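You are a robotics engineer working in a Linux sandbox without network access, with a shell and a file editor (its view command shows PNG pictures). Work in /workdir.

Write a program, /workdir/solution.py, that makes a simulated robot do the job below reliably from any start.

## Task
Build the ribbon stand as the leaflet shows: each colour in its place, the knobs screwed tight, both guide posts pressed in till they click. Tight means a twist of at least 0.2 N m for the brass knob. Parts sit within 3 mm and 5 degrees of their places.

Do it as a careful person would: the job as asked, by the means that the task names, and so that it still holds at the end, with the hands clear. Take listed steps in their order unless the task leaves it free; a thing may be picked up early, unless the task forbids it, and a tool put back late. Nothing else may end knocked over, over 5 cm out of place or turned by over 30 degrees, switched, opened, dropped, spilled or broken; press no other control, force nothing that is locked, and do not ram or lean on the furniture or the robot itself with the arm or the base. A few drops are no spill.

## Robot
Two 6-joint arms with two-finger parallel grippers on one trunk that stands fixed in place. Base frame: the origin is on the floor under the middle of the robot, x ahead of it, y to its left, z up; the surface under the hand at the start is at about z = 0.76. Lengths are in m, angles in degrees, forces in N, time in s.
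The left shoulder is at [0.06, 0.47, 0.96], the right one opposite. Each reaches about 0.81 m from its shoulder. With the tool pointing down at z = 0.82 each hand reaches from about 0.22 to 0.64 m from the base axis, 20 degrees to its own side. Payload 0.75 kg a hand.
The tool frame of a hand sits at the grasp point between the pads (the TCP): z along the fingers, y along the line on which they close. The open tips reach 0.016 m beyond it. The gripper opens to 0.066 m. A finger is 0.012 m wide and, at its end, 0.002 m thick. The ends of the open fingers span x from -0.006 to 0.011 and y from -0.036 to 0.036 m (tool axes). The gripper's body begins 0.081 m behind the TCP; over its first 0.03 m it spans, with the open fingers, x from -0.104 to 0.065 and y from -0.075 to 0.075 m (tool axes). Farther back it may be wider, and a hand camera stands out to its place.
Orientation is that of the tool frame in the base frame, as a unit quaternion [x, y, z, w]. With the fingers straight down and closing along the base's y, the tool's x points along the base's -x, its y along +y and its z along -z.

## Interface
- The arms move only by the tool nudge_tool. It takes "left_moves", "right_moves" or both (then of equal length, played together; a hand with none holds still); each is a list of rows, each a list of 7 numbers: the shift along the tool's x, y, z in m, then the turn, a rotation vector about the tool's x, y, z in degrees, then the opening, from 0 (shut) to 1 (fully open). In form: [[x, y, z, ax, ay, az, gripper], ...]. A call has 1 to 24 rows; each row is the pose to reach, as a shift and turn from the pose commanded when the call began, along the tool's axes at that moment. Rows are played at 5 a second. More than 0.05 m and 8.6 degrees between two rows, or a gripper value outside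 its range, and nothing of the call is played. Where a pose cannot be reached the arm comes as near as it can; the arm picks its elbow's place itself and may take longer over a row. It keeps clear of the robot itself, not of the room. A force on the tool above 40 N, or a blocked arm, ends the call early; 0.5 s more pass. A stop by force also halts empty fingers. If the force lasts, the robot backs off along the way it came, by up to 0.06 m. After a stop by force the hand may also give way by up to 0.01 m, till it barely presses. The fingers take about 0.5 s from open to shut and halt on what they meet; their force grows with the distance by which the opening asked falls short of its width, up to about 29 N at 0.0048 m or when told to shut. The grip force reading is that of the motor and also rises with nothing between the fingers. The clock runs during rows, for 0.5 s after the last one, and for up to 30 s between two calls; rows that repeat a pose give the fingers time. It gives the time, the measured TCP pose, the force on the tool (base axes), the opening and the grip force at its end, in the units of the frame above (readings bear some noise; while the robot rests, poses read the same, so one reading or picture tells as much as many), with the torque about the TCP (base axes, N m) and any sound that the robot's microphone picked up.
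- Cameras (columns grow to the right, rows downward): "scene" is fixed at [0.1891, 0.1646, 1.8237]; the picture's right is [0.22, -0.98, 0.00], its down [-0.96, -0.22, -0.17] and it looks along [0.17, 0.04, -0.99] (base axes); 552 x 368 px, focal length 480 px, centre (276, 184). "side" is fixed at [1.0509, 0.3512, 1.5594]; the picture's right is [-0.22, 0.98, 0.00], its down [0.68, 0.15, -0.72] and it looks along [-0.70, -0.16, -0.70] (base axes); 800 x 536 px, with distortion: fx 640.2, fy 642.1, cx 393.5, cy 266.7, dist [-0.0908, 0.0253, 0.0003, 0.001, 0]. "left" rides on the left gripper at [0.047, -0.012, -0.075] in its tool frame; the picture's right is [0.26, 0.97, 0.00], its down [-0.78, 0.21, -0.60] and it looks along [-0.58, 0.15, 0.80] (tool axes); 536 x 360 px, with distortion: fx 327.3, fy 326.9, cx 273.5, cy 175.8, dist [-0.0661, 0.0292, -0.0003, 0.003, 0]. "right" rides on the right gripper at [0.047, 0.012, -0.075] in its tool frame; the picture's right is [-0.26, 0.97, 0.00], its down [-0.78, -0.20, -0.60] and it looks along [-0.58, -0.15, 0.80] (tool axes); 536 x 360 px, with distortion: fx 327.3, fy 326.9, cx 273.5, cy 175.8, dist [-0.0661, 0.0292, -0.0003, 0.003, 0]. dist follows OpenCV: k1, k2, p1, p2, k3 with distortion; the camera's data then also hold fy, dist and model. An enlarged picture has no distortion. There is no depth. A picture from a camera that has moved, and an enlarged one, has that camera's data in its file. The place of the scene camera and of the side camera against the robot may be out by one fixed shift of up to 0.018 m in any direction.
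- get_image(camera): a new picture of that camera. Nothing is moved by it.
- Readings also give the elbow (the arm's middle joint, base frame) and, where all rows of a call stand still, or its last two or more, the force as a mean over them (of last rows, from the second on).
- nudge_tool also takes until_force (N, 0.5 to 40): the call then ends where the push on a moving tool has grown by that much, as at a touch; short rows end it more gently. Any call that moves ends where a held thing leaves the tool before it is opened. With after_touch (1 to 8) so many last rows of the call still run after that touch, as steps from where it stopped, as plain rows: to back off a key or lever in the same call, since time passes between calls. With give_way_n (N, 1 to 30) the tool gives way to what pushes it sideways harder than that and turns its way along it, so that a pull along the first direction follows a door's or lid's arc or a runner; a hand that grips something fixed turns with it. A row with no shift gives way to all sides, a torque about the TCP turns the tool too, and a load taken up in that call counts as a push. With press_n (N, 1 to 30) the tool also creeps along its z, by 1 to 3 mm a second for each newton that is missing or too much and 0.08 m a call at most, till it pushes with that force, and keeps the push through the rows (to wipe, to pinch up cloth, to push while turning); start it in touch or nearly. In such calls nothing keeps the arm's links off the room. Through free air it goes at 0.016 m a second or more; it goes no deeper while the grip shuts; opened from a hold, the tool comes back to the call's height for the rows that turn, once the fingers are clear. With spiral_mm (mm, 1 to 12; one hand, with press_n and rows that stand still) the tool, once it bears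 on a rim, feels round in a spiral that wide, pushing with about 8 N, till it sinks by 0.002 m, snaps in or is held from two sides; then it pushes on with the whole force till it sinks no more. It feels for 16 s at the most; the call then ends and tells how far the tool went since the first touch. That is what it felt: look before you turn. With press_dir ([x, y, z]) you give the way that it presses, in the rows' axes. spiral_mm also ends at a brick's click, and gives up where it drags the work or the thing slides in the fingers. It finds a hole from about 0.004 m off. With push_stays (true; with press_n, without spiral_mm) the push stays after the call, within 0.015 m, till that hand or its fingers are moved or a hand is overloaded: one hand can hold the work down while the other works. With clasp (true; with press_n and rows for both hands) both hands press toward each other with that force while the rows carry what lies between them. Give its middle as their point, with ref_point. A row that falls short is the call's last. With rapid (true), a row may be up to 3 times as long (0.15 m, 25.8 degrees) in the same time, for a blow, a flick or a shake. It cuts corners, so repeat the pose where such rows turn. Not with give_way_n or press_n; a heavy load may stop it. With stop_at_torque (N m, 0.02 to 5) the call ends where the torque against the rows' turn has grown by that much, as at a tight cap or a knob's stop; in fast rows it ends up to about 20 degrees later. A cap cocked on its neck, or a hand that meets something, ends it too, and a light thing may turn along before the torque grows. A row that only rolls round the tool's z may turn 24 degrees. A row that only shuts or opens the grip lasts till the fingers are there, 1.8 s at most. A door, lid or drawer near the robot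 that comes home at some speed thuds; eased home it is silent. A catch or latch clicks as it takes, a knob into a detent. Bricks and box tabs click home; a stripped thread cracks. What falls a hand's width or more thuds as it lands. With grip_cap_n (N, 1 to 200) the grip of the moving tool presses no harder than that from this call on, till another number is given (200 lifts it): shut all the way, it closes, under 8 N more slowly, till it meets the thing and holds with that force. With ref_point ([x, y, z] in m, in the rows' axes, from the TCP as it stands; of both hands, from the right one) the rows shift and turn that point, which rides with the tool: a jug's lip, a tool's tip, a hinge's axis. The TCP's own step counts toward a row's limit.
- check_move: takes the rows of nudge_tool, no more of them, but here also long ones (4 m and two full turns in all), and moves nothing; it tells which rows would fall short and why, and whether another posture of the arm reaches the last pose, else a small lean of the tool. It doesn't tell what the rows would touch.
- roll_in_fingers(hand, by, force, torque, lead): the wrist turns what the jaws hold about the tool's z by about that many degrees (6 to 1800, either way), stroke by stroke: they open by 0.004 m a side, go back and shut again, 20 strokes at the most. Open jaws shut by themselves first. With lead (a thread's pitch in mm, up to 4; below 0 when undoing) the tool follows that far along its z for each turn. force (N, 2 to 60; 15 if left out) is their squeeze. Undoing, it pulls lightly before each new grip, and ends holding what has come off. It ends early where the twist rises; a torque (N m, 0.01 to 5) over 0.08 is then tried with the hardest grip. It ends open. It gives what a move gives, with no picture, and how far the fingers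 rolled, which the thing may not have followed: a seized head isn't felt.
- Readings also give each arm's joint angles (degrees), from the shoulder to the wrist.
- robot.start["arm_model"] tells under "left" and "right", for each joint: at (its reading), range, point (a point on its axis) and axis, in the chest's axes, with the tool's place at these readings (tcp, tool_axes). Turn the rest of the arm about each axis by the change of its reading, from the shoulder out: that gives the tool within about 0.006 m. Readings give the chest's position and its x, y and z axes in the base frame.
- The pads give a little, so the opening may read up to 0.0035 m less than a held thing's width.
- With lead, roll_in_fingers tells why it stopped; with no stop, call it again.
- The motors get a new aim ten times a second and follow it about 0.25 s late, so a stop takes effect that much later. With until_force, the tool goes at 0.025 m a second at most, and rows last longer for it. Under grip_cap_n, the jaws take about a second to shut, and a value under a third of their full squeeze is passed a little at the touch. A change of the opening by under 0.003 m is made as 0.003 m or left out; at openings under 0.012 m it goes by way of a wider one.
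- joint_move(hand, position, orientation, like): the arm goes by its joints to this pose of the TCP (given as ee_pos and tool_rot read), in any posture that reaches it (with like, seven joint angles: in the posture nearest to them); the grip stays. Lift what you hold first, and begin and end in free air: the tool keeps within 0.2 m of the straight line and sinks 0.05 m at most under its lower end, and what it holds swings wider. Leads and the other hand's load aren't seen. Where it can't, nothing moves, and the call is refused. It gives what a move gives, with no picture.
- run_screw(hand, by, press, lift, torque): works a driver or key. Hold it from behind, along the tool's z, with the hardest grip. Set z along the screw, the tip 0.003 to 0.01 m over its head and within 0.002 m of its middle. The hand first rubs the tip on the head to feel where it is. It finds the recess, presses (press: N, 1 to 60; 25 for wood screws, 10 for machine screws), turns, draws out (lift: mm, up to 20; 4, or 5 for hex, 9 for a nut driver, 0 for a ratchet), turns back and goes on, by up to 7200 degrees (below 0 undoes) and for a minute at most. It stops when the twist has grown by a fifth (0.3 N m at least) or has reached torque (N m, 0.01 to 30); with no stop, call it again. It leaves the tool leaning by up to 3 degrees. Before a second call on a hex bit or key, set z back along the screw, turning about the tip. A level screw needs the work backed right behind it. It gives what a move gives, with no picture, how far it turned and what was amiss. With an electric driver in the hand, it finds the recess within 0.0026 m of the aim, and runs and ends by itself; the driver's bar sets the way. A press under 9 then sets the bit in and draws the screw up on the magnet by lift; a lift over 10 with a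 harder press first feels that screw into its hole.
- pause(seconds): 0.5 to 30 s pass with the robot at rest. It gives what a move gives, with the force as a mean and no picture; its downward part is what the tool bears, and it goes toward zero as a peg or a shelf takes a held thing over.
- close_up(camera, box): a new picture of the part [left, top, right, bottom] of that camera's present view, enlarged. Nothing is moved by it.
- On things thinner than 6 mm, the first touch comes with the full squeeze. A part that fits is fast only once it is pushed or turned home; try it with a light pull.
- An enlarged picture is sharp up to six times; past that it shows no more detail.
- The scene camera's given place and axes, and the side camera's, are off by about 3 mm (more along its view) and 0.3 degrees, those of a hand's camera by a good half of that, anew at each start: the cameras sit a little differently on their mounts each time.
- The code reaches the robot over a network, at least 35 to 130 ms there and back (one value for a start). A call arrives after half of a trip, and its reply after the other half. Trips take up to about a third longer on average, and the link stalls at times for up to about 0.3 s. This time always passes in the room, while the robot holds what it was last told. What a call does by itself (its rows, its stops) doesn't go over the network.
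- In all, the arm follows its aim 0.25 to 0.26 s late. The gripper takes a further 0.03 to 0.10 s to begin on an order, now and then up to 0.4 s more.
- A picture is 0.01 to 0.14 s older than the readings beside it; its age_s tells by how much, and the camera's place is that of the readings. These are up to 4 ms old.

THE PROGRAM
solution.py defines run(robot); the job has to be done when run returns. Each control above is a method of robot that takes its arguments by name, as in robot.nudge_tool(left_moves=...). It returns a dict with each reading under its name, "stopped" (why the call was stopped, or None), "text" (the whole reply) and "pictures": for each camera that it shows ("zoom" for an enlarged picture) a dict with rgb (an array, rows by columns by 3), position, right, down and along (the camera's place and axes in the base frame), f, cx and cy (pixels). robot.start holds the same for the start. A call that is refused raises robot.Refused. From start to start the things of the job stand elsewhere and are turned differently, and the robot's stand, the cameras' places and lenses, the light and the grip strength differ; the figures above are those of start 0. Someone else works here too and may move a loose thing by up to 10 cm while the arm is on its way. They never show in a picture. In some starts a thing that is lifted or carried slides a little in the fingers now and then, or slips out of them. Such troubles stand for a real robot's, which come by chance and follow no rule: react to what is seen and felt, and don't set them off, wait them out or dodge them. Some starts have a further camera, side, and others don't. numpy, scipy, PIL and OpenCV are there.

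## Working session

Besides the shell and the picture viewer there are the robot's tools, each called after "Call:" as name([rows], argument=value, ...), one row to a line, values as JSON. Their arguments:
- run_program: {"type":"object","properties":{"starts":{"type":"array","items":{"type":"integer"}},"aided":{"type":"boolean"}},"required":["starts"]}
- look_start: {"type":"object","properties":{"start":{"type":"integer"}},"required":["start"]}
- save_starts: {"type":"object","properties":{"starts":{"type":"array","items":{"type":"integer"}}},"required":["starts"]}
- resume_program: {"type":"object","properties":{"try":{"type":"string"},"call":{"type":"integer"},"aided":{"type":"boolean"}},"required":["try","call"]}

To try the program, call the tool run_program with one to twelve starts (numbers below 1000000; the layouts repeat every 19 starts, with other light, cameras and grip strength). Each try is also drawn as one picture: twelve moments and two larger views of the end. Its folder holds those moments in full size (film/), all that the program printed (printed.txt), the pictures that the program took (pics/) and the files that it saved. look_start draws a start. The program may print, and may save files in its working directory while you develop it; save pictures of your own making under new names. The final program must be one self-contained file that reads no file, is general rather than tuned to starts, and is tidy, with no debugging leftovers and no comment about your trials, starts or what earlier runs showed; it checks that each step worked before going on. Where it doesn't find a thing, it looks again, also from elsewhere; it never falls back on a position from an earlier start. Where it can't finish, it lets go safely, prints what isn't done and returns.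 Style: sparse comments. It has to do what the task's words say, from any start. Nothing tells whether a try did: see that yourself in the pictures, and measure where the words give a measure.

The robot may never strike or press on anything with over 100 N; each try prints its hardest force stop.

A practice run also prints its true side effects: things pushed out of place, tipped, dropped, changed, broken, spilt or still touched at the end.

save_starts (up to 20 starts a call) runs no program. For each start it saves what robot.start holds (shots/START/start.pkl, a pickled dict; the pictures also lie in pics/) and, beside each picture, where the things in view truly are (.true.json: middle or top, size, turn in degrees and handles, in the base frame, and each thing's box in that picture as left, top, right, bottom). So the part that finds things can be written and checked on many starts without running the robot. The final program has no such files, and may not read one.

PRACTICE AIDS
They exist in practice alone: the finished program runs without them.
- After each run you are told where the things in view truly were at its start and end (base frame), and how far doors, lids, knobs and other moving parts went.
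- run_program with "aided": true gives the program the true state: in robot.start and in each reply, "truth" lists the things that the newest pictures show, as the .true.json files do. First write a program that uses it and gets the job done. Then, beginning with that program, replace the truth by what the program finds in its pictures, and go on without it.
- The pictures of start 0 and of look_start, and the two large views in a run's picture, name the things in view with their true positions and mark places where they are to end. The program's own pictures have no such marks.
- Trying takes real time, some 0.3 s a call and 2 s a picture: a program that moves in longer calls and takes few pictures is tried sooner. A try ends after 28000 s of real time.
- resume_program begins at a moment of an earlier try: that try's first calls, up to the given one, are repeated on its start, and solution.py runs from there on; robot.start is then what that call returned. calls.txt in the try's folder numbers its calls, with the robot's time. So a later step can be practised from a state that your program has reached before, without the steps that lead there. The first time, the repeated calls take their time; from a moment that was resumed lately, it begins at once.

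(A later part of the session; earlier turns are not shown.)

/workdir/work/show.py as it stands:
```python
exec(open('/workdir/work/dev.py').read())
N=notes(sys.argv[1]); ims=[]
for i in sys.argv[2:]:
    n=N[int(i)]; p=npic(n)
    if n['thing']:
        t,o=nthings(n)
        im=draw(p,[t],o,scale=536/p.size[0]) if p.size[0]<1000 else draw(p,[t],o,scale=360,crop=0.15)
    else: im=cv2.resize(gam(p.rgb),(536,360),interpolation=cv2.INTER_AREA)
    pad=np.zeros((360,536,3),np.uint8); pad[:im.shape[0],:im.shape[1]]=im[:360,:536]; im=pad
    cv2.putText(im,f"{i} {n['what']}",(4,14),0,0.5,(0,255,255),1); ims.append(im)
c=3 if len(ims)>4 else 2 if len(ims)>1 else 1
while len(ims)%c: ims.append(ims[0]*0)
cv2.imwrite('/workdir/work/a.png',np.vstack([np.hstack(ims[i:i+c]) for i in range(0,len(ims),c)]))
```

Call:
run_program(starts=[1973,1974,1975,1957,1958,1961,1963,1965,1968,1969,1970,1972])

```text
start 1973: the program ran to its end; ended at 1733 s after 1086 calls; force stops 0; side effects: none; picture: runs/039_start1973/film.png
truly, at the start (base frame, m): ribbon stand base middle [0.407, 0.338, 0.808], turned -14.0 degrees; spacer ring middle [0.376, 0.789, 0.765], turned 81.0 degrees; wide red reel middle [0.319, 0.618, 0.782], turned -94.0 degrees; narrow white reel middle [0.481, 0.104, 0.776], turned -99.0 degrees; spacer ring middle [0.469, 0.755, 0.771], turned 123.0 degrees; wide yellow reel middle [0.269, 0.528, 0.781], turned -1.0 degrees; narrow purple reel middle [0.302, 0.138, 0.776], turned -57.0 degrees; spacer ring middle [0.386, 0.566, 0.773], turned 57.0 degrees; wide green reel middle [0.302, 0.755, 0.782], turned -162.0 degrees; narrow blue reel middle [0.402, 0.116, 0.776], turned -99.0 degrees; top bar middle [0.449, 0.609, 0.781],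 turned -94.0 degrees; brass knob middle [0.359, 0.009, 0.778], turned -127.0 degrees; brass knob middle [0.367, 0.056, 0.778], turned 162.0 degrees; brass knob middle [0.436, 0.022, 0.778], turned -24.0 degrees; guide post middle [0.462, -0.025, 0.776], turned 114.0 degrees; guide post middle [0.356, -0.053, 0.771], turned -116.0 degrees
truly, at the end (base frame, m): ribbon stand base middle [0.406, 0.338, 0.808], turned -14.0 degrees; spacer ring middle [0.41, 0.356, 0.787], turned -25.0 degrees; wide red reel middle [0.33, 0.375, 0.807], turned 161.0 degrees; narrow white reel middle [0.331, 0.375, 0.83], turned -69.0 degrees; spacer ring middle [0.49, 0.336, 0.787], turned -168.0 degrees; wide yellow reel middle [0.409, 0.356, 0.807], turned -94.0 degrees; narrow purple reel middle [0.409, 0.356, 0.83], turned -101.0 degrees; spacer ring middle [0.33, 0.376, 0.787], turned -18.0 degrees; wide green reel middle [0.49, 0.337, 0.807], turned 152.0 degrees; narrow blue reel middle [0.49, 0.337, 0.83], turned -54.0 degrees; top bar middle [0.409, 0.355, 0.845], turned 166.0 degrees; brass knob middle [0.41, 0.355, 0.86], turned 54.0 degrees; brass knob middle [0.33, 0.375, 0.86], turned -122.0 degrees; brass knob middle [0.49, 0.336, 0.86], turned 54.0 degrees; guide post middle [0.436, 0.289, 0.8], turned -43.0 degrees; guide post middle [0.356, 0.309, 0.8], turned -57.0 degrees
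The ribbon stand is built.

start 1974: the program ran to its end; ended at 940 s after 556 calls; force stops 0; side effects: none; picture: runs/039_start1974/film.png
truly, at the start (base frame, m): ribbon stand base middle [0.386, 0.239, 0.808], turned -178.0 degrees; spacer ring middle [0.328, 0.607, 0.773], turned -164.0 degrees; wide red reel middle [0.324, 0.509, 0.782], turned -91.0 degrees; narrow white reel middle [0.515, 0.026, 0.775], turned -67.0 degrees; spacer ring middle [0.421, 0.653, 0.772], turned -128.0 degrees; wide yellow reel middle [0.29, 0.38, 0.782], turned -70.0 degrees; narrow purple reel middle [0.32, -0.006, 0.776], turned -90.0 degrees; spacer ring middle [0.381, 0.383, 0.773], turned -136.0 degrees; wide green reel middle [0.35, 0.713, 0.774], turned -86.0 degrees; narrow blue reel middle [0.4, -0.017, 0.776], turned -118.0 degrees; top bar middle [0.454, 0.508, 0.781], turned -91.0 degrees; brass knob middle [0.313, -0.062, 0.778], turned 83.0 degrees; brass knob middle [0.404, -0.107, 0.778], turned -91.0 degrees; brass knob middle [0.413, -0.178, 0.77], turned 165.0 degrees; guide post middle [0.47, -0.213, 0.768], turned 59.0 degrees; guide post middle [0.338, -0.18, 0.771], turned -53.0 degrees
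truly, at the end (base frame, m): ribbon stand base middle [0.386, 0.239, 0.808], turned -178.0 degrees; spacer ring middle [0.328, 0.607, 0.773], turned -164.0 degrees; wide red reel middle [0.324, 0.509, 0.782], turned -91.0 degrees; narrow white reel middle [0.515, 0.026, 0.775], turned -67.0 degrees; spacer ring middle [0.421, 0.653, 0.772], turned -128.0 degrees; wide yellow reel middle [0.29, 0.38, 0.782], turned -70.0 degrees; narrow purple reel middle [0.32, -0.006, 0.776], turned -90.0 degrees; spacer ring middle [0.381, 0.383, 0.773], turned -136.0 degrees; wide green reel middle [0.35, 0.713, 0.774], turned -86.0 degrees; narrow blue reel middle [0.4, -0.017, 0.776], turned -118.0 degrees; top bar middle [0.454, 0.508, 0.781], turned -91.0 degrees; brass knob middle [0.313, -0.062, 0.778], turned 83.0 degrees; brass knob middle [0.404, -0.107, 0.778], turned -91.0 degrees; brass knob middle [0.413, -0.178, 0.77], turned 165.0 degrees; guide post middle [0.47, -0.213, 0.768], turned 59.0 degrees; guide post middle [0.338, -0.18, 0.771], turned -53.0 degrees
Trying again, as a pose is out of reach
Trying again, as there is no way to take the spacer ring
Trying again, as there is no way to take the spacer ring
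Trying again, as there is no way to take the spacer ring
Trying again, as the spacer ring is not where it was seen
Trying again, as there is no way to take the spacer ring
Trying again, as there is no way to take the spacer ring
Trying again, as there is no way to take the spacer ring
Trying again, as there is no way to take the spacer ring
Trying again, as there is no way to take the spacer ring
Stopped, as the spacer ring could not be fitted. Not done: spacer ring, spacer ring, spacer ring, red reel, yellow reel, green reel, white reel, purple reel, blue reel, top bar, knob, knob, knob, guide post, guide post.

start 1975: the program ran to its end; ended at 1784 s after 1059 calls; force stops 0; side effects: none; picture: runs/039_start1975/film.png
truly, at the start (base frame, m): ribbon stand base middle [0.418, 0.205, 0.808], turned 162.0 degrees; spacer ring middle [0.346, 0.534, 0.773], turned -116.0 degrees; wide red reel middle [0.313, 0.622, 0.782], turned 45.0 degrees; narrow white reel middle [0.498, 0.033, 0.775], turned -107.0 degrees; spacer ring middle [0.298, 0.707, 0.765], turned -148.0 degrees; wide yellow reel middle [0.344, 0.461, 0.782], turned 2.0 degrees; narrow purple reel middle [0.32, -0.006, 0.776], turned -90.0 degrees; spacer ring middle [0.385, 0.392, 0.773], turned 112.0 degrees; wide green reel middle [0.412, 0.717, 0.774], turned 165.0 degrees; narrow blue reel middle [0.4, -0.006, 0.776], turned -90.0 degrees; top bar middle [0.452, 0.517, 0.781], turned -92.0 degrees; brass knob middle [0.344, -0.094, 0.778], turned 56.0 degrees; brass knob middle [0.302, -0.151, 0.778], turned -133.0 degrees; brass knob middle [0.48, -0.084, 0.778], turned -90.0 degrees; guide post middle [0.475, -0.176, 0.773], turned -147.0 degrees; guide post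 middle [0.377, -0.192, 0.768], turned 124.0 degrees
truly, at the end (base frame, m): ribbon stand base middle [0.418, 0.204, 0.808], turned 163.0 degrees; spacer ring middle [0.491, 0.164, 0.787], turned 168.0 degrees; wide red reel middle [0.49, 0.164, 0.807], turned -45.0 degrees; narrow white reel middle [0.491, 0.164, 0.83], turned 180.0 degrees; spacer ring middle [0.334, 0.211, 0.787], turned -147.0 degrees; wide yellow reel middle [0.412, 0.187, 0.807], turned 48.0 degrees; narrow purple reel middle [0.412, 0.187, 0.83], turned -44.0 degrees; spacer ring middle [0.412, 0.187, 0.787], turned 52.0 degrees; wide green reel middle [0.334, 0.211, 0.807], turned 81.0 degrees; narrow blue reel middle [0.334, 0.211, 0.83], turned -45.0 degrees; top bar middle [0.413, 0.187, 0.845], turned 163.0 degrees; brass knob middle [0.491, 0.163, 0.86], turned 35.0 degrees; brass knob middle [0.413, 0.187, 0.86], turned -87.0 degrees; brass knob middle [0.334, 0.211, 0.86], turned -12.0 degrees; guide post middle [0.391, 0.255, 0.8], turned 12.0 degrees; guide post middle [0.469, 0.23, 0.8], turned 55.0 degrees
The ribbon stand is built.

start 1957: the program ran to its end; ended at 1955 s after 1163 calls; force stops 0; side effects: none; picture: runs/039_start1957/film.png
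truly, at the start (base frame, m): ribbon stand base middle [0.463, 0.147, 0.808], turned -10.0 degrees; spacer ring middle [0.454, 0.573, 0.773], turned -92.0 degrees; wide red reel middle [0.378, 0.485, 0.782], turned -92.0 degrees; narrow white reel middle [0.527, -0.033, 0.776], turned 90.0 degrees; spacer ring middle [0.375, 0.558, 0.773], turned -1.0 degrees; wide yellow reel middle [0.376, 0.395, 0.782], turned -92.0 degrees; narrow purple reel middle [0.348, -0.069, 0.776], turned -81.0 degrees; spacer ring middle [0.438, 0.346, 0.773], turned 91.0 degrees; wide green reel middle [0.37, 0.622, 0.782], turned 78.0 degrees; narrow blue reel middle [0.438, -0.026, 0.776], turned -14.0 degrees; top bar middle [0.508, 0.481, 0.781], turned -92.0 degrees; brass knob middle [0.361, -0.146, 0.778], turned -81.0 degrees; brass knob middle [0.403, -0.123, 0.778], turned 26.0 degrees; brass knob middle [0.493, -0.16, 0.778], turned 132.0 degrees; guide post middle [0.448, -0.124, 0.776], turned 0.0 degrees; guide post middle [0.333, -0.198, 0.774], turned -171.0 degrees
truly, at the end (base frame, m): ribbon stand base middle [0.44, 0.162, 0.808], turned -8.0 degrees; spacer ring middle [0.523, 0.168, 0.787], turned -62.0 degrees; wide red reel middle [0.362, 0.192, 0.807], turned -149.0 degrees; narrow white reel middle [0.362, 0.192, 0.83], turned -179.0 degrees; spacer ring middle [0.362, 0.192, 0.787], turned -84.0 degrees; wide yellow reel middle [0.443, 0.18, 0.807], turned -142.0 degrees; narrow purple reel middle [0.443, 0.18, 0.83], turned -35.0 degrees; spacer ring middle [0.443, 0.18, 0.787], turned 121.0 degrees; wide green reel middle [0.523, 0.167, 0.807], turned 145.0 degrees; narrow blue reel middle [0.523, 0.167, 0.83], turned 31.0 degrees; top bar middle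 [0.442, 0.18, 0.845], turned 172.0 degrees; brass knob middle [0.361, 0.191, 0.86], turned 105.0 degrees; brass knob middle [0.443, 0.179, 0.86], turned -165.0 degrees; brass knob middle [0.524, 0.168, 0.86], turned -165.0 degrees; guide post middle [0.394, 0.128, 0.8], turned 120.0 degrees; guide post middle [0.475, 0.116, 0.8], turned -23.0 degrees
Trying again, as the purple reel is not where it was seen
The ribbon stand is built.

start 1958: the program ran to its end; ended at 2513 s after 1627 calls; force stops 5, the hardest at 40 N; side effects: none; picture: runs/039_start1958/film.png
truly, at the start (base frame, m): ribbon stand base middle [0.512, 0.196, 0.808], turned 42.0 degrees; spacer ring middle [0.464, 0.595, 0.773], turned -159.0 degrees; wide red reel middle [0.391, 0.574, 0.782], turned -19.0 degrees; narrow white reel middle [0.553, -0.009, 0.776], turned -30.0 degrees; spacer ring middle [0.535, 0.67, 0.772], turned -13.0 degrees; wide yellow reel middle [0.411, 0.475, 0.782], turned 140.0 degrees; narrow purple reel middle [0.391, 0.013, 0.776], turned 79.0 degrees; spacer ring middle [0.392, 0.383, 0.772], turned 40.0 degrees; wide green reel middle [0.448, 0.721, 0.774], turned 138.0 degrees; narrow blue reel middle [0.588, -0.138, 0.776], turned -73.0 degrees; top bar middle [0.557, 0.524, 0.781], turned -89.0 degrees; brass knob middle [0.494, -0.18, 0.77], turned 20.0 degrees; brass knob middle [0.469, -0.053, 0.778], turned 137.0 degrees; brass knob middle [0.422, -0.168, 0.778], turned -127.0 degrees; guide post middle [0.397, -0.077, 0.775], turned -147.0 degrees; guide post middle [0.43, -0.115, 0.776], turned -177.0 degrees
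truly, at the end (base frame, m): ribbon stand base middle [0.505, 0.214, 0.808], turned 41.0 degrees; spacer ring middle [0.493, 0.228, 0.787], turned -144.0 degrees; wide red reel middle [0.432, 0.174, 0.807], turned -64.0 degrees; narrow white reel middle [0.432, 0.173, 0.83], turned 61.0 degrees; spacer ring middle [0.554, 0.282, 0.787], turned 115.0 degrees; wide yellow reel middle [0.493, 0.228, 0.807], turned -174.0 degrees; narrow purple reel middle [0.493, 0.227, 0.83], turned 152.0 degrees; spacer ring middle [0.432, 0.174, 0.787], turned 34.0 degrees; wide green reel middle [0.555, 0.282, 0.807], turned 139.0 degrees; narrow blue reel middle [0.555, 0.282, 0.83], turned 137.0 degrees; top bar middle [0.494, 0.227, 0.845], turned -139.0 degrees; brass knob middle [0.555, 0.282, 0.86], turned 97.0 degrees; brass knob middle [0.432, 0.173, 0.86], turned -113.0 degrees; brass knob middle [0.493, 0.228, 0.86], turned -69.0 degrees; guide post middle [0.501, 0.157, 0.8], turned 28.0 degrees; guide post middle [0.562, 0.211, 0.8], turned -98.0 degrees
Trying again, as the knob is not on its stud
Trying again, as the guide post is not where it was seen
Trying again, as the left arm was stopped: stopped in row 2 (left hand): the force on the tool passed its limit at 40 N (the readings are from after the stop); the commanded pose is now the measured one
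Trying again, as the left arm was stopped: stopped in row 2 (left hand): the force on the tool passed its limit at 40 N (the readings are from after the stop); the commanded pose is now the measured one
Trying again, as the left arm was stopped: stopped in row 2 (left hand): the force on the tool passed its limit at 40 N (the readings are from after the stop); the commanded pose is now the measured one
Trying again, as the left arm was stopped: stopped in row 2 (left hand): the force on the tool passed its limit at 40 N (the readings are from after the stop); the commanded pose is now the measured one
Trying again, as the left arm was stopped: stopped in row 2 (left hand): the force on the tool passed its limit at 40 N (the readings are from after the stop); the commanded pose is now the measured one
The ribbon stand is built.

start 1961: the program ran to its end; ended at 1952 s after 1201 calls; force stops 0; side effects: none; picture: runs/039_start1961/film.png
truly, at the start (base frame, m): ribbon stand base middle [0.404, 0.23, 0.808], turned -33.0 degrees; spacer ring middle [0.335, 0.616, 0.773], turned -126.0 degrees; wide red reel middle [0.305, 0.706, 0.774], turned -28.0 degrees; narrow white reel middle [0.48, -0.006, 0.776], turned -90.0 degrees; spacer ring middle [0.358, 0.542, 0.773], turned -73.0 degrees; wide yellow reel middle [0.304, 0.461, 0.782], turned 31.0 degrees; narrow purple reel middle [0.296, 0.021, 0.776], turned 158.0 degrees; spacer ring middle [0.379, 0.485, 0.773], turned -85.0 degrees; wide green reel middle [0.391, 0.725, 0.774], turned 92.0 degrees; narrow blue reel middle [0.4, -0.006, 0.776], turned -90.0 degrees; top bar middle [0.444, 0.525, 0.781], turned -90.0 degrees; brass knob middle [0.29, -0.079, 0.778], turned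 -66.0 degrees; brass knob middle [0.407, -0.118, 0.778], turned -113.0 degrees; brass knob middle [0.484, -0.139, 0.778], turned -13.0 degrees; guide post middle [0.392, -0.163, 0.775], turned -21.0 degrees; guide post middle [0.27, -0.145, 0.771], turned -106.0 degrees
truly, at the end (base frame, m): ribbon stand base middle [0.403, 0.23, 0.808], turned -33.0 degrees; spacer ring middle [0.412, 0.245, 0.787], turned -125.0 degrees; wide red reel middle [0.343, 0.291, 0.807], turned -117.0 degrees; narrow white reel middle [0.344, 0.291, 0.83], turned -75.0 degrees; spacer ring middle [0.343, 0.291, 0.787], turned -162.0 degrees; wide yellow reel middle [0.412, 0.245, 0.807], turned 56.0 degrees; narrow purple reel middle [0.412, 0.245, 0.83], turned -171.0 degrees; spacer ring middle [0.482, 0.201, 0.787], turned -41.0 degrees; wide green reel middle [0.482, 0.201, 0.807], turned -29.0 degrees; narrow blue reel middle [0.482, 0.201, 0.83], turned 61.0 degrees; top bar middle [0.412, 0.247, 0.845], turned 147.0 degrees; brass knob middle [0.343, 0.29, 0.86], turned -84.0 degrees; brass knob middle [0.412, 0.246, 0.86], turned -126.0 degrees; brass knob middle [0.481, 0.201, 0.86], turned 82.0 degrees; guide post middle [0.416, 0.175, 0.8], turned -66.0 degrees; guide post middle [0.347, 0.219, 0.8], turned -110.0 degrees
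The ribbon stand is built.

start 1963: the program ran to its end; ended at 2517 s after 1323 calls; force stops 0; side effects: none; picture: runs/039_start1963/film.png
truly, at the start (base frame, m): ribbon stand base middle [0.474, 0.204, 0.808], turned -85.0 degrees; spacer ring middle [0.342, 0.697, 0.765], turned -18.0 degrees; wide red reel middle [0.308, 0.562, 0.782], turned -102.0 degrees; narrow white reel middle [0.297, -0.113, 0.776], turned 80.0 degrees; spacer ring middle [0.37, 0.488, 0.773], turned -41.0 degrees; wide yellow reel middle [0.293, 0.399, 0.782], turned -169.0 degrees; narrow purple reel middle [0.408, 0.005, 0.776], turned 175.0 degrees; spacer ring middle [0.446, 0.375, 0.77], turned 59.0 degrees; wide green reel middle [0.45, 0.719, 0.774], turned 1.0 degrees; narrow blue reel middle [0.52, -0.013, 0.775], turned -134.0 degrees; top bar middle [0.444, 0.525, 0.781], turned -90.0 degrees; brass knob middle [0.408, -0.138, 0.778], turned 87.0 degrees; brass knob middle [0.463, -0.179, 0.77], turned -60.0 degrees; brass knob middle [0.349, -0.021, 0.778], turned 83.0 degrees; guide post middle [0.398, -0.062, 0.776], turned 71.0 degrees; guide post middle [0.424, -0.093, 0.776], turned 80.0 degrees
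truly, at the end (base frame, m): ribbon stand base middle [0.461, 0.203, 0.808], turned -85.0 degrees; spacer ring middle [0.48, 0.204, 0.787], turned -105.0 degrees; wide red reel middle [0.473, 0.287, 0.807], turned -163.0 degrees; narrow white reel middle [0.473, 0.286, 0.83], turned 47.0 degrees; spacer ring middle [0.473, 0.286, 0.787], turned 156.0 degrees; wide yellow reel middle [0.48, 0.205, 0.807], turned 179.0 degrees; narrow purple reel middle [0.479, 0.205, 0.83], turned 65.0 degrees; spacer ring middle [0.486, 0.124, 0.787], turned -113.0 degrees; wide green reel middle [0.486, 0.124, 0.807], turned -134.0 degrees; narrow blue reel middle [0.486, 0.124, 0.83], turned -78.0 degrees; top bar middle [0.543, 0.225, 0.765], turned 89.0 degrees; brass knob middle [0.408, -0.138, 0.778], turned 87.0 degrees; brass knob middle [0.463, -0.179, 0.77], turned -60.0 degrees; brass knob middle [0.349, -0.021, 0.778], turned 83.0 degrees; guide post middle [0.401, -0.062, 0.776], turned -19.0 degrees; guide post middle [0.427, -0.094, 0.776], turned -10.0 degrees
Trying again, as the top bar is not in its place
Trying again, as there is no way to take the top bar
Trying again, as there is no way to take the top bar
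Trying again, as there is no way to take the top bar
Trying again, as there is no way to take the top bar
Trying again, as there is no way to take the top bar
Trying again, as there is no way to take the top bar
Trying again, as there is no way to take the top bar
Trying again, as the left arm was stopped: stopped in row 5 (left hand): the held thing left the tool; the commanded pose is now the measured one
Trying again, as there is no way to take the top bar
Stopped, as the top bar could not be fitted. Not done: top bar, knob, knob, knob, guide post, guide post.

start 1965: the program ran to its end; ended at 2784 s after 1714 calls; force stops 0; side effects: none; picture: runs/039_start1965/film.png
truly, at the start (base frame, m): ribbon stand base middle [0.412, 0.252, 0.808], turned 170.0 degrees; spacer ring middle [0.406, 0.608, 0.773], turned -150.0 degrees; wide red reel middle [0.432, 0.757, 0.774], turned -133.0 degrees; narrow white reel middle [0.497, 0.074, 0.776], turned -147.0 degrees; spacer ring middle [0.36, 0.552, 0.773], turned -32.0 degrees; wide yellow reel middle [0.32, 0.445, 0.782], turned 153.0 degrees; narrow purple reel middle [0.29, 0.075, 0.776], turned -101.0 degrees; spacer ring middle [0.401, 0.447, 0.773], turned -147.0 degrees; wide green reel middle [0.329, 0.683, 0.782], turned 66.0 degrees; narrow blue reel middle [0.377, -0.023, 0.776], turned -105.0 degrees; top bar middle [0.465, 0.546, 0.781], turned -96.0 degrees; brass knob middle [0.286, -0.129, 0.77], turned 85.0 degrees; brass knob middle [0.363, -0.087, 0.778], turned 20.0 degrees; brass knob middle [0.446, -0.003, 0.778], turned 108.0 degrees; guide post middle [0.258, -0.031, 0.773], turned -158.0 degrees; guide post middle [0.316, -0.047, 0.776], turned 49.0 degrees
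truly, at the end (base frame, m): ribbon stand base middle [0.405, 0.258, 0.808], turned 171.0 degrees; spacer ring middle [0.321, 0.252, 0.787], turned -151.0 degrees; wide red reel middle [0.483, 0.229, 0.807], turned 95.0 degrees; narrow white reel middle [0.483, 0.229, 0.83], turned -128.0 degrees; spacer ring middle [0.482, 0.229, 0.787], turned -37.0 degrees; wide yellow reel middle [0.402, 0.241, 0.807], turned -160.0 degrees; narrow purple reel middle [0.402, 0.241, 0.83], turned 30.0 degrees; spacer ring middle [0.401, 0.241, 0.787], turned 144.0 degrees; wide green reel middle [0.32, 0.252, 0.807], turned -26.0 degrees; narrow blue reel middle [0.32, 0.252, 0.83], turned -180.0 degrees; top bar middle [0.401, 0.241, 0.845], turned 172.0 degrees; brass knob middle [0.402, 0.241, 0.86], turned 148.0 degrees; brass knob middle [0.321, 0.253, 0.86], turned 99.0 degrees; brass knob middle [0.483, 0.228, 0.86], turned -165.0 degrees; guide post middle [0.451, 0.292, 0.8], turned -20.0 degrees; guide post middle [0.37, 0.304, 0.8], turned 138.0 degrees
Trying again, as the left arm was stopped: stopped in row 5 (left hand): the held thing left the tool; the commanded pose is now the measured one
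Trying again, as the knob is not where it was seen
Trying again, as the knob is not where it was seen
Trying again, as the knob sits too far off the wrist's axis to be turned
Trying again, as the right arm was stopped: stopped in row 5 (right hand): the held thing left the tool; the commanded pose is now the measured one
Trying again, as the right arm was stopped: stopped in row 4 (right hand): the held thing left the tool; the commanded pose is now the measured one
Trying again, as the knob is not where it was seen
Trying again, as the knob is not on its stud
The ribbon stand is built.

start 1968: the program ran to its end; ended at 2374 s after 1325 calls; force stops 0; side effects: none; picture: runs/039_start1968/film.png
truly, at the start (base frame, m): ribbon stand base middle [0.401, 0.195, 0.808], turned -138.0 degrees; spacer ring middle [0.389, 0.596, 0.773], turned 81.0 degrees; wide red reel middle [0.311, 0.62, 0.782], turned 6.0 degrees; narrow white reel middle [0.387, -0.178, 0.774], turned -61.0 degrees; spacer ring middle [0.475, 0.688, 0.771], turned 85.0 degrees; wide yellow reel middle [0.377, 0.46, 0.782], turned 22.0 degrees; narrow purple reel middle [0.279, 0.005, 0.775], turned -23.0 degrees; spacer ring middle [0.468, 0.376, 0.765], turned -12.0 degrees; wide green reel middle [0.317, 0.699, 0.779], turned -14.0 degrees; narrow blue reel middle [0.451, 0.011, 0.776], turned 31.0 degrees; top bar middle [0.453, 0.546, 0.781], turned -87.0 degrees; brass knob middle [0.298, -0.067, 0.778], turned 158.0 degrees; brass knob middle [0.365, -0.065, 0.778], turned 118.0 degrees; brass knob middle [0.48, -0.084, 0.778], turned -90.0 degrees; guide post middle [0.461, -0.143, 0.776], turned 75.0 degrees; guide post middle [0.31, -0.163, 0.774],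 turned -111.0 degrees
truly, at the end (base frame, m): ribbon stand base middle [0.403, 0.197, 0.808], turned -138.0 degrees; spacer ring middle [0.475, 0.239, 0.787], turned 157.0 degrees; wide red reel middle [0.475, 0.239, 0.807], turned 31.0 degrees; narrow white reel middle [0.475, 0.239, 0.83], turned -91.0 degrees; spacer ring middle [0.353, 0.129, 0.787], turned 112.0 degrees; wide yellow reel middle [0.414, 0.183, 0.807], turned 97.0 degrees; narrow purple reel middle [0.414, 0.183, 0.83], turned 23.0 degrees; spacer ring middle [0.414, 0.183, 0.787], turned 110.0 degrees; wide green reel middle [0.353, 0.129, 0.807], turned -66.0 degrees; narrow blue reel middle [0.353, 0.129, 0.83], turned 128.0 degrees; top bar middle [0.415, 0.184, 0.845], turned -138.0 degrees; brass knob middle [0.476, 0.238, 0.86], turned -25.0 degrees; brass knob middle [0.415, 0.183, 0.86], turned 172.0 degrees; brass knob middle [0.336, 0.058, 0.774], turned -136.0 degrees; guide post middle [0.46, -0.142, 0.776], turned 163.0 degrees; guide post middle [0.311, -0.163, 0.774], turned -41.0 degrees
Trying again, as the spacer ring is not where it was seen
Trying again, as the left arm was stopped: stopped in row 5 (left hand): the held thing left the tool; the commanded pose is now the measured one
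Trying again, as there is no way to take the knob
Trying again, as there is no way to take the knob
Trying again, as there is no way to take the knob
Trying again, as there is no way to take the knob
Trying again, as there is no way to take the knob
Trying again, as there is no way to take the knob
Trying again, as there is no way to take the knob
Trying again, as there is no way to take the knob
Trying again, as there is no way to take the knob
Stopped, as the knob could not be fitted. Not done: knob, guide post, guide post.

start 1969: the program ran to its end; ended at 1812 s after 1113 calls; force stops 0; side effects: none; picture: runs/039_start1969/film.png
truly, at the start (base frame, m): ribbon stand base middle [0.392, 0.195, 0.808], turned -57.0 degrees; spacer ring middle [0.37, 0.515, 0.773], turned -121.0 degrees; wide red reel middle [0.342, 0.72, 0.774], turned 171.0 degrees; narrow white reel middle [0.52, -0.01, 0.775], turned 124.0 degrees; spacer ring middle [0.467, 0.663, 0.771], turned -22.0 degrees; wide yellow reel middle [0.32, 0.387, 0.782], turned 162.0 degrees; narrow purple reel middle [0.32, -0.006, 0.776], turned -90.0 degrees; spacer ring middle [0.461, 0.379, 0.771], turned -24.0 degrees; wide green reel middle [0.3, 0.582, 0.782], turned 177.0 degrees; narrow blue reel middle [0.4, -0.006, 0.776], turned -90.0 degrees; top bar middle [0.443, 0.519, 0.781], turned -91.0 degrees; brass knob middle [0.459, -0.184, 0.77], turned -112.0 degrees; brass knob middle [0.296, -0.14, 0.778], turned -49.0 degrees; brass knob middle [0.48, -0.084, 0.778], turned -90.0 degrees; guide post middle [0.423, -0.056, 0.776], turned -12.0 degrees; guide post middle [0.395, -0.134, 0.776], turned 29.0 degrees
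truly, at the end (base frame, m): ribbon stand base middle [0.392, 0.194, 0.808], turned -56.0 degrees; spacer ring middle [0.361, 0.272, 0.787], turned 119.0 degrees; wide red reel middle [0.361, 0.273, 0.807], turned 21.0 degrees; narrow white reel middle [0.361, 0.273, 0.83], turned 124.0 degrees; spacer ring middle [0.452, 0.136, 0.787], turned -144.0 degrees; wide yellow reel middle [0.406, 0.204, 0.807], turned 165.0 degrees; narrow purple reel middle [0.406, 0.204, 0.83], turned -51.0 degrees; spacer ring middle [0.406, 0.204, 0.787], turned -37.0 degrees; wide green reel middle [0.452, 0.137, 0.807], turned 57.0 degrees; narrow blue reel middle [0.452, 0.136, 0.83], turned -89.0 degrees; top bar middle [0.407, 0.204, 0.845], turned 124.0 degrees; brass knob middle [0.453, 0.136, 0.86], turned -169.0 degrees; brass knob middle [0.361, 0.272, 0.86], turned -17.0 degrees; brass knob middle [0.407, 0.204, 0.86], turned 179.0 degrees; guide post middle [0.336, 0.206, 0.8], turned 83.0 degrees; guide post middle [0.382, 0.138, 0.8], turned 88.0 degrees
The ribbon stand is built.

start 1970: the program ran to its end; ended at 1908 s after 1185 calls; force stops 0; side effects: none; picture: runs/039_start1970/film.png
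truly, at the start (base frame, m): ribbon stand base middle [0.472, 0.291, 0.808], turned 25.0 degrees; spacer ring middle [0.507, 0.806, 0.765], turned 127.0 degrees; wide red reel middle [0.342, 0.627, 0.782], turned 0.0 degrees; narrow white reel middle [0.559, 0.125, 0.776], turned -175.0 degrees; spacer ring middle [0.425, 0.713, 0.773], turned 33.0 degrees; wide yellow reel middle [0.363, 0.487, 0.782], turned 7.0 degrees; narrow purple reel middle [0.372, 0.105, 0.776], turned -93.0 degrees; spacer ring middle [0.486, 0.478, 0.771], turned 14.0 degrees; wide green reel middle [0.338, 0.758, 0.782], turned 37.0 degrees; narrow blue reel middle [0.452, 0.101, 0.776], turned -93.0 degrees; top bar middle [0.494, 0.625, 0.781], turned -90.0 degrees; brass knob middle [0.395, 0.038, 0.778], turned 172.0 degrees; brass knob middle [0.525, -0.053, 0.778], turned -18.0 degrees; brass knob middle [0.515, -0.004, 0.778], turned 96.0 degrees; guide post middle [0.46, -0.005, 0.776], turned -168.0 degrees; guide post middle [0.515, 0.071, 0.776], turned -136.0 degrees
truly, at the end (base frame, m): ribbon stand base middle [0.483, 0.284, 0.808], turned 27.0 degrees; spacer ring middle [0.548, 0.338, 0.787], turned 114.0 degrees; wide red reel middle [0.402, 0.263, 0.807], turned -42.0 degrees; narrow white reel middle [0.402, 0.263, 0.83], turned -84.0 degrees; spacer ring middle [0.475, 0.301, 0.787], turned -9.0 degrees; wide yellow reel middle [0.475, 0.3, 0.807], turned 85.0 degrees; narrow purple reel middle [0.475, 0.3, 0.83], turned -1.0 degrees; spacer ring middle [0.402, 0.263, 0.787], turned -10.0 degrees; wide green reel middle [0.548, 0.338, 0.807], turned 99.0 degrees; narrow blue reel middle [0.548, 0.338, 0.83], turned -46.0 degrees; top bar middle [0.475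, 0.301, 0.845], turned -153.0 degrees; brass knob middle [0.402, 0.263, 0.86], turned -131.0 degrees; brass knob middle [0.548, 0.338, 0.86], turned -151.0 degrees; brass knob middle [0.475, 0.3, 0.86], turned -157.0 degrees; guide post middle [0.538, 0.267, 0.8], turned 152.0 degrees; guide post middle [0.465, 0.23, 0.8], turned -67.0 degrees
Trying again, as the knob is not where it was seen
The ribbon stand is built.

start 1972: the program ran to its end; ended at 1795 s after 1054 calls; force stops 0; side effects: none; picture: runs/039_start1972/film.png
truly, at the start (base frame, m): ribbon stand base middle [0.453, 0.306, 0.808], turned -154.0 degrees; spacer ring middle [0.446, 0.742, 0.772], turned 32.0 degrees; wide red reel middle [0.436, 0.671, 0.782], turned -95.0 degrees; narrow white reel middle [0.572, 0.104, 0.775], turned 124.0 degrees; spacer ring middle [0.423, 0.82, 0.765], turned -115.0 degrees; wide yellow reel middle [0.375, 0.506, 0.782], turned -90.0 degrees; narrow purple reel middle [0.363, 0.137, 0.775], turned -22.0 degrees; spacer ring middle [0.45, 0.478, 0.773], turned -44.0 degrees; wide green reel middle [0.349, 0.678, 0.782], turned -159.0 degrees; narrow blue reel middle [0.467, 0.089, 0.776], turned 44.0 degrees; top bar middle [0.505, 0.596, 0.781], turned -90.0 degrees; brass knob middle [0.346, 0.0, 0.778], turned 121.0 degrees; brass knob middle [0.414, 0.003, 0.778], turned 121.0 degrees; brass knob middle [0.331, -0.078, 0.77], turned -110.0 degrees; guide post middle [0.396, -0.09, 0.768], turned 74.0 degrees; guide post middle [0.532, -0.04, 0.776], turned -156.0 degrees
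truly, at the end (base frame, m): ribbon stand base middle [0.453, 0.307, 0.808], turned -154.0 degrees; spacer ring middle [0.461, 0.291, 0.787], turned -28.0 degrees; wide red reel middle [0.534, 0.326, 0.807], turned -37.0 degrees; narrow white reel middle [0.534, 0.326, 0.83], turned -179.0 degrees; spacer ring middle [0.386, 0.255, 0.787], turned -161.0 degrees; wide yellow reel middle [0.46, 0.291, 0.807], turned -59.0 degrees; narrow purple reel middle [0.461, 0.291, 0.83], turned 89.0 degrees; spacer ring middle [0.534, 0.326, 0.787], turned -14.0 degrees; wide green reel middle [0.386, 0.256, 0.807], turned -130.0 degrees; narrow blue reel middle [0.387, 0.255, 0.83], turned 179.0 degrees; top bar middle [0.46, 0.291, 0.845], turned -154.0 degrees; brass knob middle [0.535, 0.326, 0.86], turned -112.0 degrees; brass knob middle [0.461, 0.291, 0.86], turned -96.0 degrees; brass knob middle [0.387, 0.255, 0.86], turned -54.0 degrees; guide post middle [0.473, 0.361, 0.8], turned 42.0 degrees; guide post middle [0.399, 0.325, 0.8], turned 21.0 degrees
Trying again, as the red reel is not where it was seen
The ribbon stand is built.
```

```bash
cd /workdir; cp -r src work/src_039; grep -v "settled\|sunk\|push\|HEARD\|peg" runs/039_start1974/log.txt | cut -c1-200 | head -70
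```

```text
calibration 6757 0.47 [  1.23   0.89  -0.62  -4.31  -1.55   0.64  -0.09   1.16  -1.56   0.06  -0.1   -0.08   0.01  -0.56   0.06   0.68   0.49  -0.23  -1.18  -2.01  -0.5   -0.84  -1.42  -1.96
  -0.01  -0.07  -0.05  -0.01   0.55  -0.02  10.13   7.61 -10.76  -0.03   0.2    0.27  -3.83]
  #0 survey
  found base 0.73 [392.24 241.76 805.15]
  found spacer ring [('0.72', [335.0, 612.0, 769.0], '1.00'), ('0.72', [388.0, 386.0, 769.0], '1.00'), ('0.38', [429.0, 657.0, 762.0], '0.99'), ('0.15', [340.0, 355.0, 762.0], '1.00'), ('0.12', [273.0
  found spacer ring [('0.26', [429.0, 656.0, 762.0], '0.98'), ('0.08', [388.0, 667.0, 761.0], '1.00')]
  #1 examined spacer ring 0.39 [0.44 0.37 0.41] [429. 656. 762.] 0.37 [0. 0. 0.] [0. 0. 0.] 
  #2 examined spacer ring 0.39 [0.45 0.36 0.42] [429. 656. 763.] 0.37 [0. 0. 0.] [0. 0. 0.] 
  found spacer ring [('0.19', [359.0, 353.0, 762.0], '0.99'), ('0.16', [310.0, 330.0, 761.0], '0.99'), ('0.03', [309.0, 381.0, 769.0], '0.99')]
  #3 examined spacer ring 0.14 [0.13 0.18 0.11] [340. 354. 760.] 0.49 [0. 0. 0.] [0. 0. 0.] 
  #4 examined spacer ring 0.19 [0.22 0.2  0.18] [359. 353. 761.] 0.68 [0. 0. 0.] [0. 0. 0.] 
  #5 examined spacer ring 0.14 [0.2  0.21 0.06] [313. 327. 760.] 0.65 [0. 0. 0.] [0. 0. 0.] 
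  found spacer ring [('0.18', [235.0, 423.0, 761.0], '1.00'), ('0.15', [250.0, 395.0, 761.0], '1.00'), ('0.15', [272.0, 423.0, 761.0], '1.00')]
  #6 examined spacer ring 0.18 [0.17 0.17 0.18] [271. 428. 762.] 0.82 [0. 0. 0.] [0. 0. 0.] 
  #7 examined spacer ring 0.14 [0.21 0.16 0.13] [238. 423. 761.] 0.82 [0. 0. 0.] [0. 0. 0.] 
  #8 examined spacer ring 0.15 [0.15 0.15 0.15] [249. 395. 762.] 0.90 [0. 0. 0.] [0. 0. 0.] 
  #9 examined spacer ring 0.14 [0.16 0.14 0.15] [272. 423. 762.] 0.82 [0. 0. 0.] [0. 0. 0.] 
  found red reel [('0.74', [331.0, 513.0, 778.0], '1.00'), ('0.01', [404.0, -11.0, 775.0], '1.00')]
  found yellow reel [('0.72', [297.0, 383.0, 780.0], '1.00'), ('0.22', [433.0, 817.0, 770.0], '1.00')]
  found green reel [('0.70', [357.0, 717.0, 771.0], '1.00'), ('0.03', [404.0, -11.0, 775.0], '1.00')]
  found white reel [('0.55', [524.0, 27.0, 765.0], '0.97')]
  found purple reel [('0.74', [327.0, -5.0, 772.0], '1.00')]
  found blue reel [('0.71', [407.0, -16.0, 771.0], '1.00'), ('0.00', [434.0, 817.0, 764.0], '0.98')]
  found top bar [('0.77', [460.0, 511.0, 778.0], '1.00'), ('0.28', [461.0, 562.0, 777.0], '1.00')]
  found knob [('0.65', [320.0, -62.0, 773.0], '1.00'), ('0.58', [412.0, -107.0, 773.0], '0.99'), ('0.56', [421.0, -178.0, 764.0], '1.00'), ('0.31', [371.0, 853.0, 765.0], '0.99')]
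  found guide post [('0.38', [476.0, -210.0, 766.0], '-0.02'), ('0.35', [346.0, -181.0, 763.0], '0.17'), ('0.15', [467.0, -240.0, 762.0], '0.10'), ('0.12', [231.0, 514.0, 764.0], '0.05'), ('0.11', [58
  found guide post [('0.34', [487.0, -215.0, 763.0], '0.05'), ('0.25', [473.0, -206.0, 765.0], '-0.03'), ('0.16', [465.0, -241.0, 764.0], '0.06'), ('0.00', [362.0, -139.0, 793.0], '1.00'), ('0.00', [4
  #10 examined guide post 0.60 [0.59 0.62 0.59] [ 476. -210.  765.] 0.41 [0. 0. 0.] [0. 0. 0.] 
  #11 examined guide post 0.50 [0.53 0.51 0.5 ] [ 477. -210.  764.] 0.41 [0. 0. 0.] [0. 0. 0.] 
  #12 examined guide post 0.60 [0.6  0.62 0.59] [ 476. -210.  765.] 0.41 [0. 0. 0.] [0. 0. 0.] 
  #13 examined guide post 0.35 [0.45 0.31 0.4 ] [ 466. -241.  763.] 0.17 [0. 0. 0.] [0. 0. 0.] 
  found guide post [('0.37', [347.0, -176.0, 764.0], '-0.04'), ('0.24', [333.0, -167.0, 769.0], '-0.17'), ('0.15', [363.0, -196.0, 763.0], '-0.09'), ('0.01', [361.0, -138.0, 794.0], '1.00'), ('0.00', 
  #14 examined guide post 0.59 [0.63 0.59 0.58] [ 345. -178.  768.] 0.39 [0. 0. 0.] [0. 0. 0.] 
  #15 examined guide post 0.47 [0.57 0.39 0.55] [ 347. -177.  764.] 0.42 [0. 0. 0.] [0. 0. 0.] 
  #16 examined guide post 0.52 [0.52 0.53 0.51] [ 345. -178.  769.] 0.40 [0. 0. 0.] [0. 0. 0.] 
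  #17 examined guide post 0.30 [0.34 0.27 0.32] [ 363. -196.  763.] 0.19 [0. 0. 0.] [0. 0. 0.] 
STEP spacer ring False
  SNAP 133 step 271.0 cpu 34
  plan 0 1.3
  #18 fit base 0.70 [-0.5  0.1  2.4] [ 0.2  0.5 -0.1] 
  #19 fit spacer ring 0.84 [ 0.6 -0.  -0.1] [-0.3  0.8 -0. ] 
  #20 fit red reel nan [0. 0. 0.] [0. 0. 0.] 
  #21 fit green reel 0.62 [ 0.6 -0.  -0.5] [-0.5  0.1 -0. ] 
  #22 fit top bar nan [0. 0. 0.] [0. 0. 0.] 
  #23 fit spacer ring 0.80 [-0.1 -0.2  0.6] [ 0.2 -0.1 -0. ] 
TROUBLE a pose is out of reach
  #24 survey
  #25 fit base 0.79 [ 0.2  0.1 -0.8] [-0.1 -0.1  0. ] 
STEP spacer ring True
  SNAP 174 step 322.2 cpu 38
  #26 fit base 0.74 [ 0.1 -0.6 -0.5] [-0.  -0.   0.1] 
  #27 examined spacer ring 0.05 [0.2  0.09 0.04] [485. 233. 786.] 0.00 [0. 0. 0.] [0. 0. 0.] 
  found spacer ring []
  found spacer ring [('0.53', [227.0, 348.0, 774.0], '0.16'), ('0.51', [227.0, 503.0, 774.0], '0.16'), ('0.39', [429.0, 657.0, 762.0], '0.98'), ('0.16', [312.0, 336.0, 761.0], '0.99'), ('0.15', [587.0
  found spacer ring [('0.38', [222.0, 363.0, 774.0], '-0.37'), ('0.31', [219.0, 338.0, 774.0], '0.31'), ('0.22', [222.0, 390.0, 774.0], '-0.34'), ('0.13', [215.0, 401.0, 761.0], '0.99'), ('0.08', [194
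  #28 examined spacer ring 0.25 [0.33 0.19 0.31] [219. 352. 770.] 0.84 [0. 0. 0.] [0. 0. 0.] 
  #29 examined spacer ring 0.41 [0.66 0.15 0.67] [233. 361. 776.] 0.19 [0. 0. 0.] [0. 0. 0.] 
  #30 examined spacer ring 0.19 [0.33 0.23 0.15] [222. 337. 773.] 0.75 [0. 0. 0.] [0. 0. 0.] 
  #31 examined spacer ring 0.36 [0.63 0.26 0.47] [223. 391. 772.] 0.75 [0. 0. 0.] [0. 0. 0.] 
  found spacer ring [('0.65', [178.0, 518.0, 774.0], '-0.07'), ('0.58', [227.0, 462.0, 774.0], '0.21'), ('0.53', [227.0, 549.0, 775.0], '0.21'), ('0.18', [254.0, 462.0, 762.0], '0.97'), ('0.14', [186.
  #32 examined spacer ring 0.37 [0.64 0.18 0.56] [227. 503. 775.] 0.58 [0. 0. 0.] [0. 0. 0.] 
  #33 examined spacer ring 0.52 [0.9  0.15 0.89] [178. 518. 776.] 0.94 [0. 0. 0.] [0. 0. 0.] 
  #34 examined spacer ring 0.43 [0.71 0.19 0.68] [227. 462. 775.] 0.67 [0. 0. 0.] [0. 0. 0.] 
  #35 examined spacer ring 0.40 [0.75 0.16 0.64] [227. 554. 776.] 0.52 [0. 0. 0.] [0. 0. 0.] 
  plan None inf
TROUBLE there is no way to take the spacer ring
  #36 survey
  #37 fit base 0.80 [ 0.   0.6 -0.1] [-0.  -0.1 -0. ] 
STEP spacer ring True
  SNAP 221 step 392.6 cpu 46
```

```bash
cd /workdir && python work/show.py 039_start1974 1 23 33 34 29 19; grep -A12 "#23 fit" runs/039_start1974/log.txt | head -14; grep -n "" runs/039_start1974/calls.txt | sed -n 150,158p | cut -c1-200
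```

```text
  #23 fit spacer ring 0.80 [-0.1 -0.2  0.6] [ 0.2 -0.1 -0. ] 
TROUBLE a pose is out of reach
  HEARD 157 318.3 ['left hand out of reach, approached as far as the arm can: row 2 (row 2: joint 5 at its end (1 is at the shoulder); short by 0.033 m and 5.0 degrees)'] {'left hand out of reach, approached as far as the arm can': 'row 2 (row 2: joint 5 at its end (1 is at the shoulder); short by 0.033 m and 5.0 degrees)'}
  #24 survey
  #25 fit base 0.79 [ 0.2  0.1 -0.8] [-0.1 -0.1  0. ] 
STEP spacer ring True
  SNAP 174 step 322.2 cpu 38
  #26 fit base 0.74 [ 0.1 -0.6 -0.5] [-0.  -0.   0.1] 
  #27 examined spacer ring 0.05 [0.2  0.09 0.04] [485. 233. 786.] 0.00 [0. 0. 0.] [0. 0. 0.] 
  found spacer ring []
  found spacer ring [('0.53', [227.0, 348.0, 774.0], '0.16'), ('0.51', [227.0, 503.0, 774.0], '0.16'), ('0.39', [429.0, 657.0, 762.0], '0.98'), ('0.16', [312.0, 336.0, 761.0], '0.99'), ('0.15', [587.0, 622.0, 775.0], '0.12')]
  found spacer ring [('0.38', [222.0, 363.0, 774.0], '-0.37'), ('0.31', [219.0, 338.0, 774.0], '0.31'), ('0.22', [222.0, 390.0, 774.0], '-0.34'), ('0.13', [215.0, 401.0, 761.0], '0.99'), ('0.08', [194.0, 304.0, 762.0], '1.00')]
  #28 examined spacer ring 0.25 [0.33 0.19 0.31] [219. 352. 770.] 0.84 [0. 0. 0.] [0. 0. 0.] 
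150:150 309.5 s nudge_tool
151:151 310.9 s nudge_tool
152:152 312.3 s nudge_tool
153:153 313.8 s nudge_tool
154:154 314.9 s pause
155:155 315.9 s nudge_tool
156:156 317.3 s nudge_tool
157:157 318.3 s nudge_tool
158:158 319.4 s pause
```

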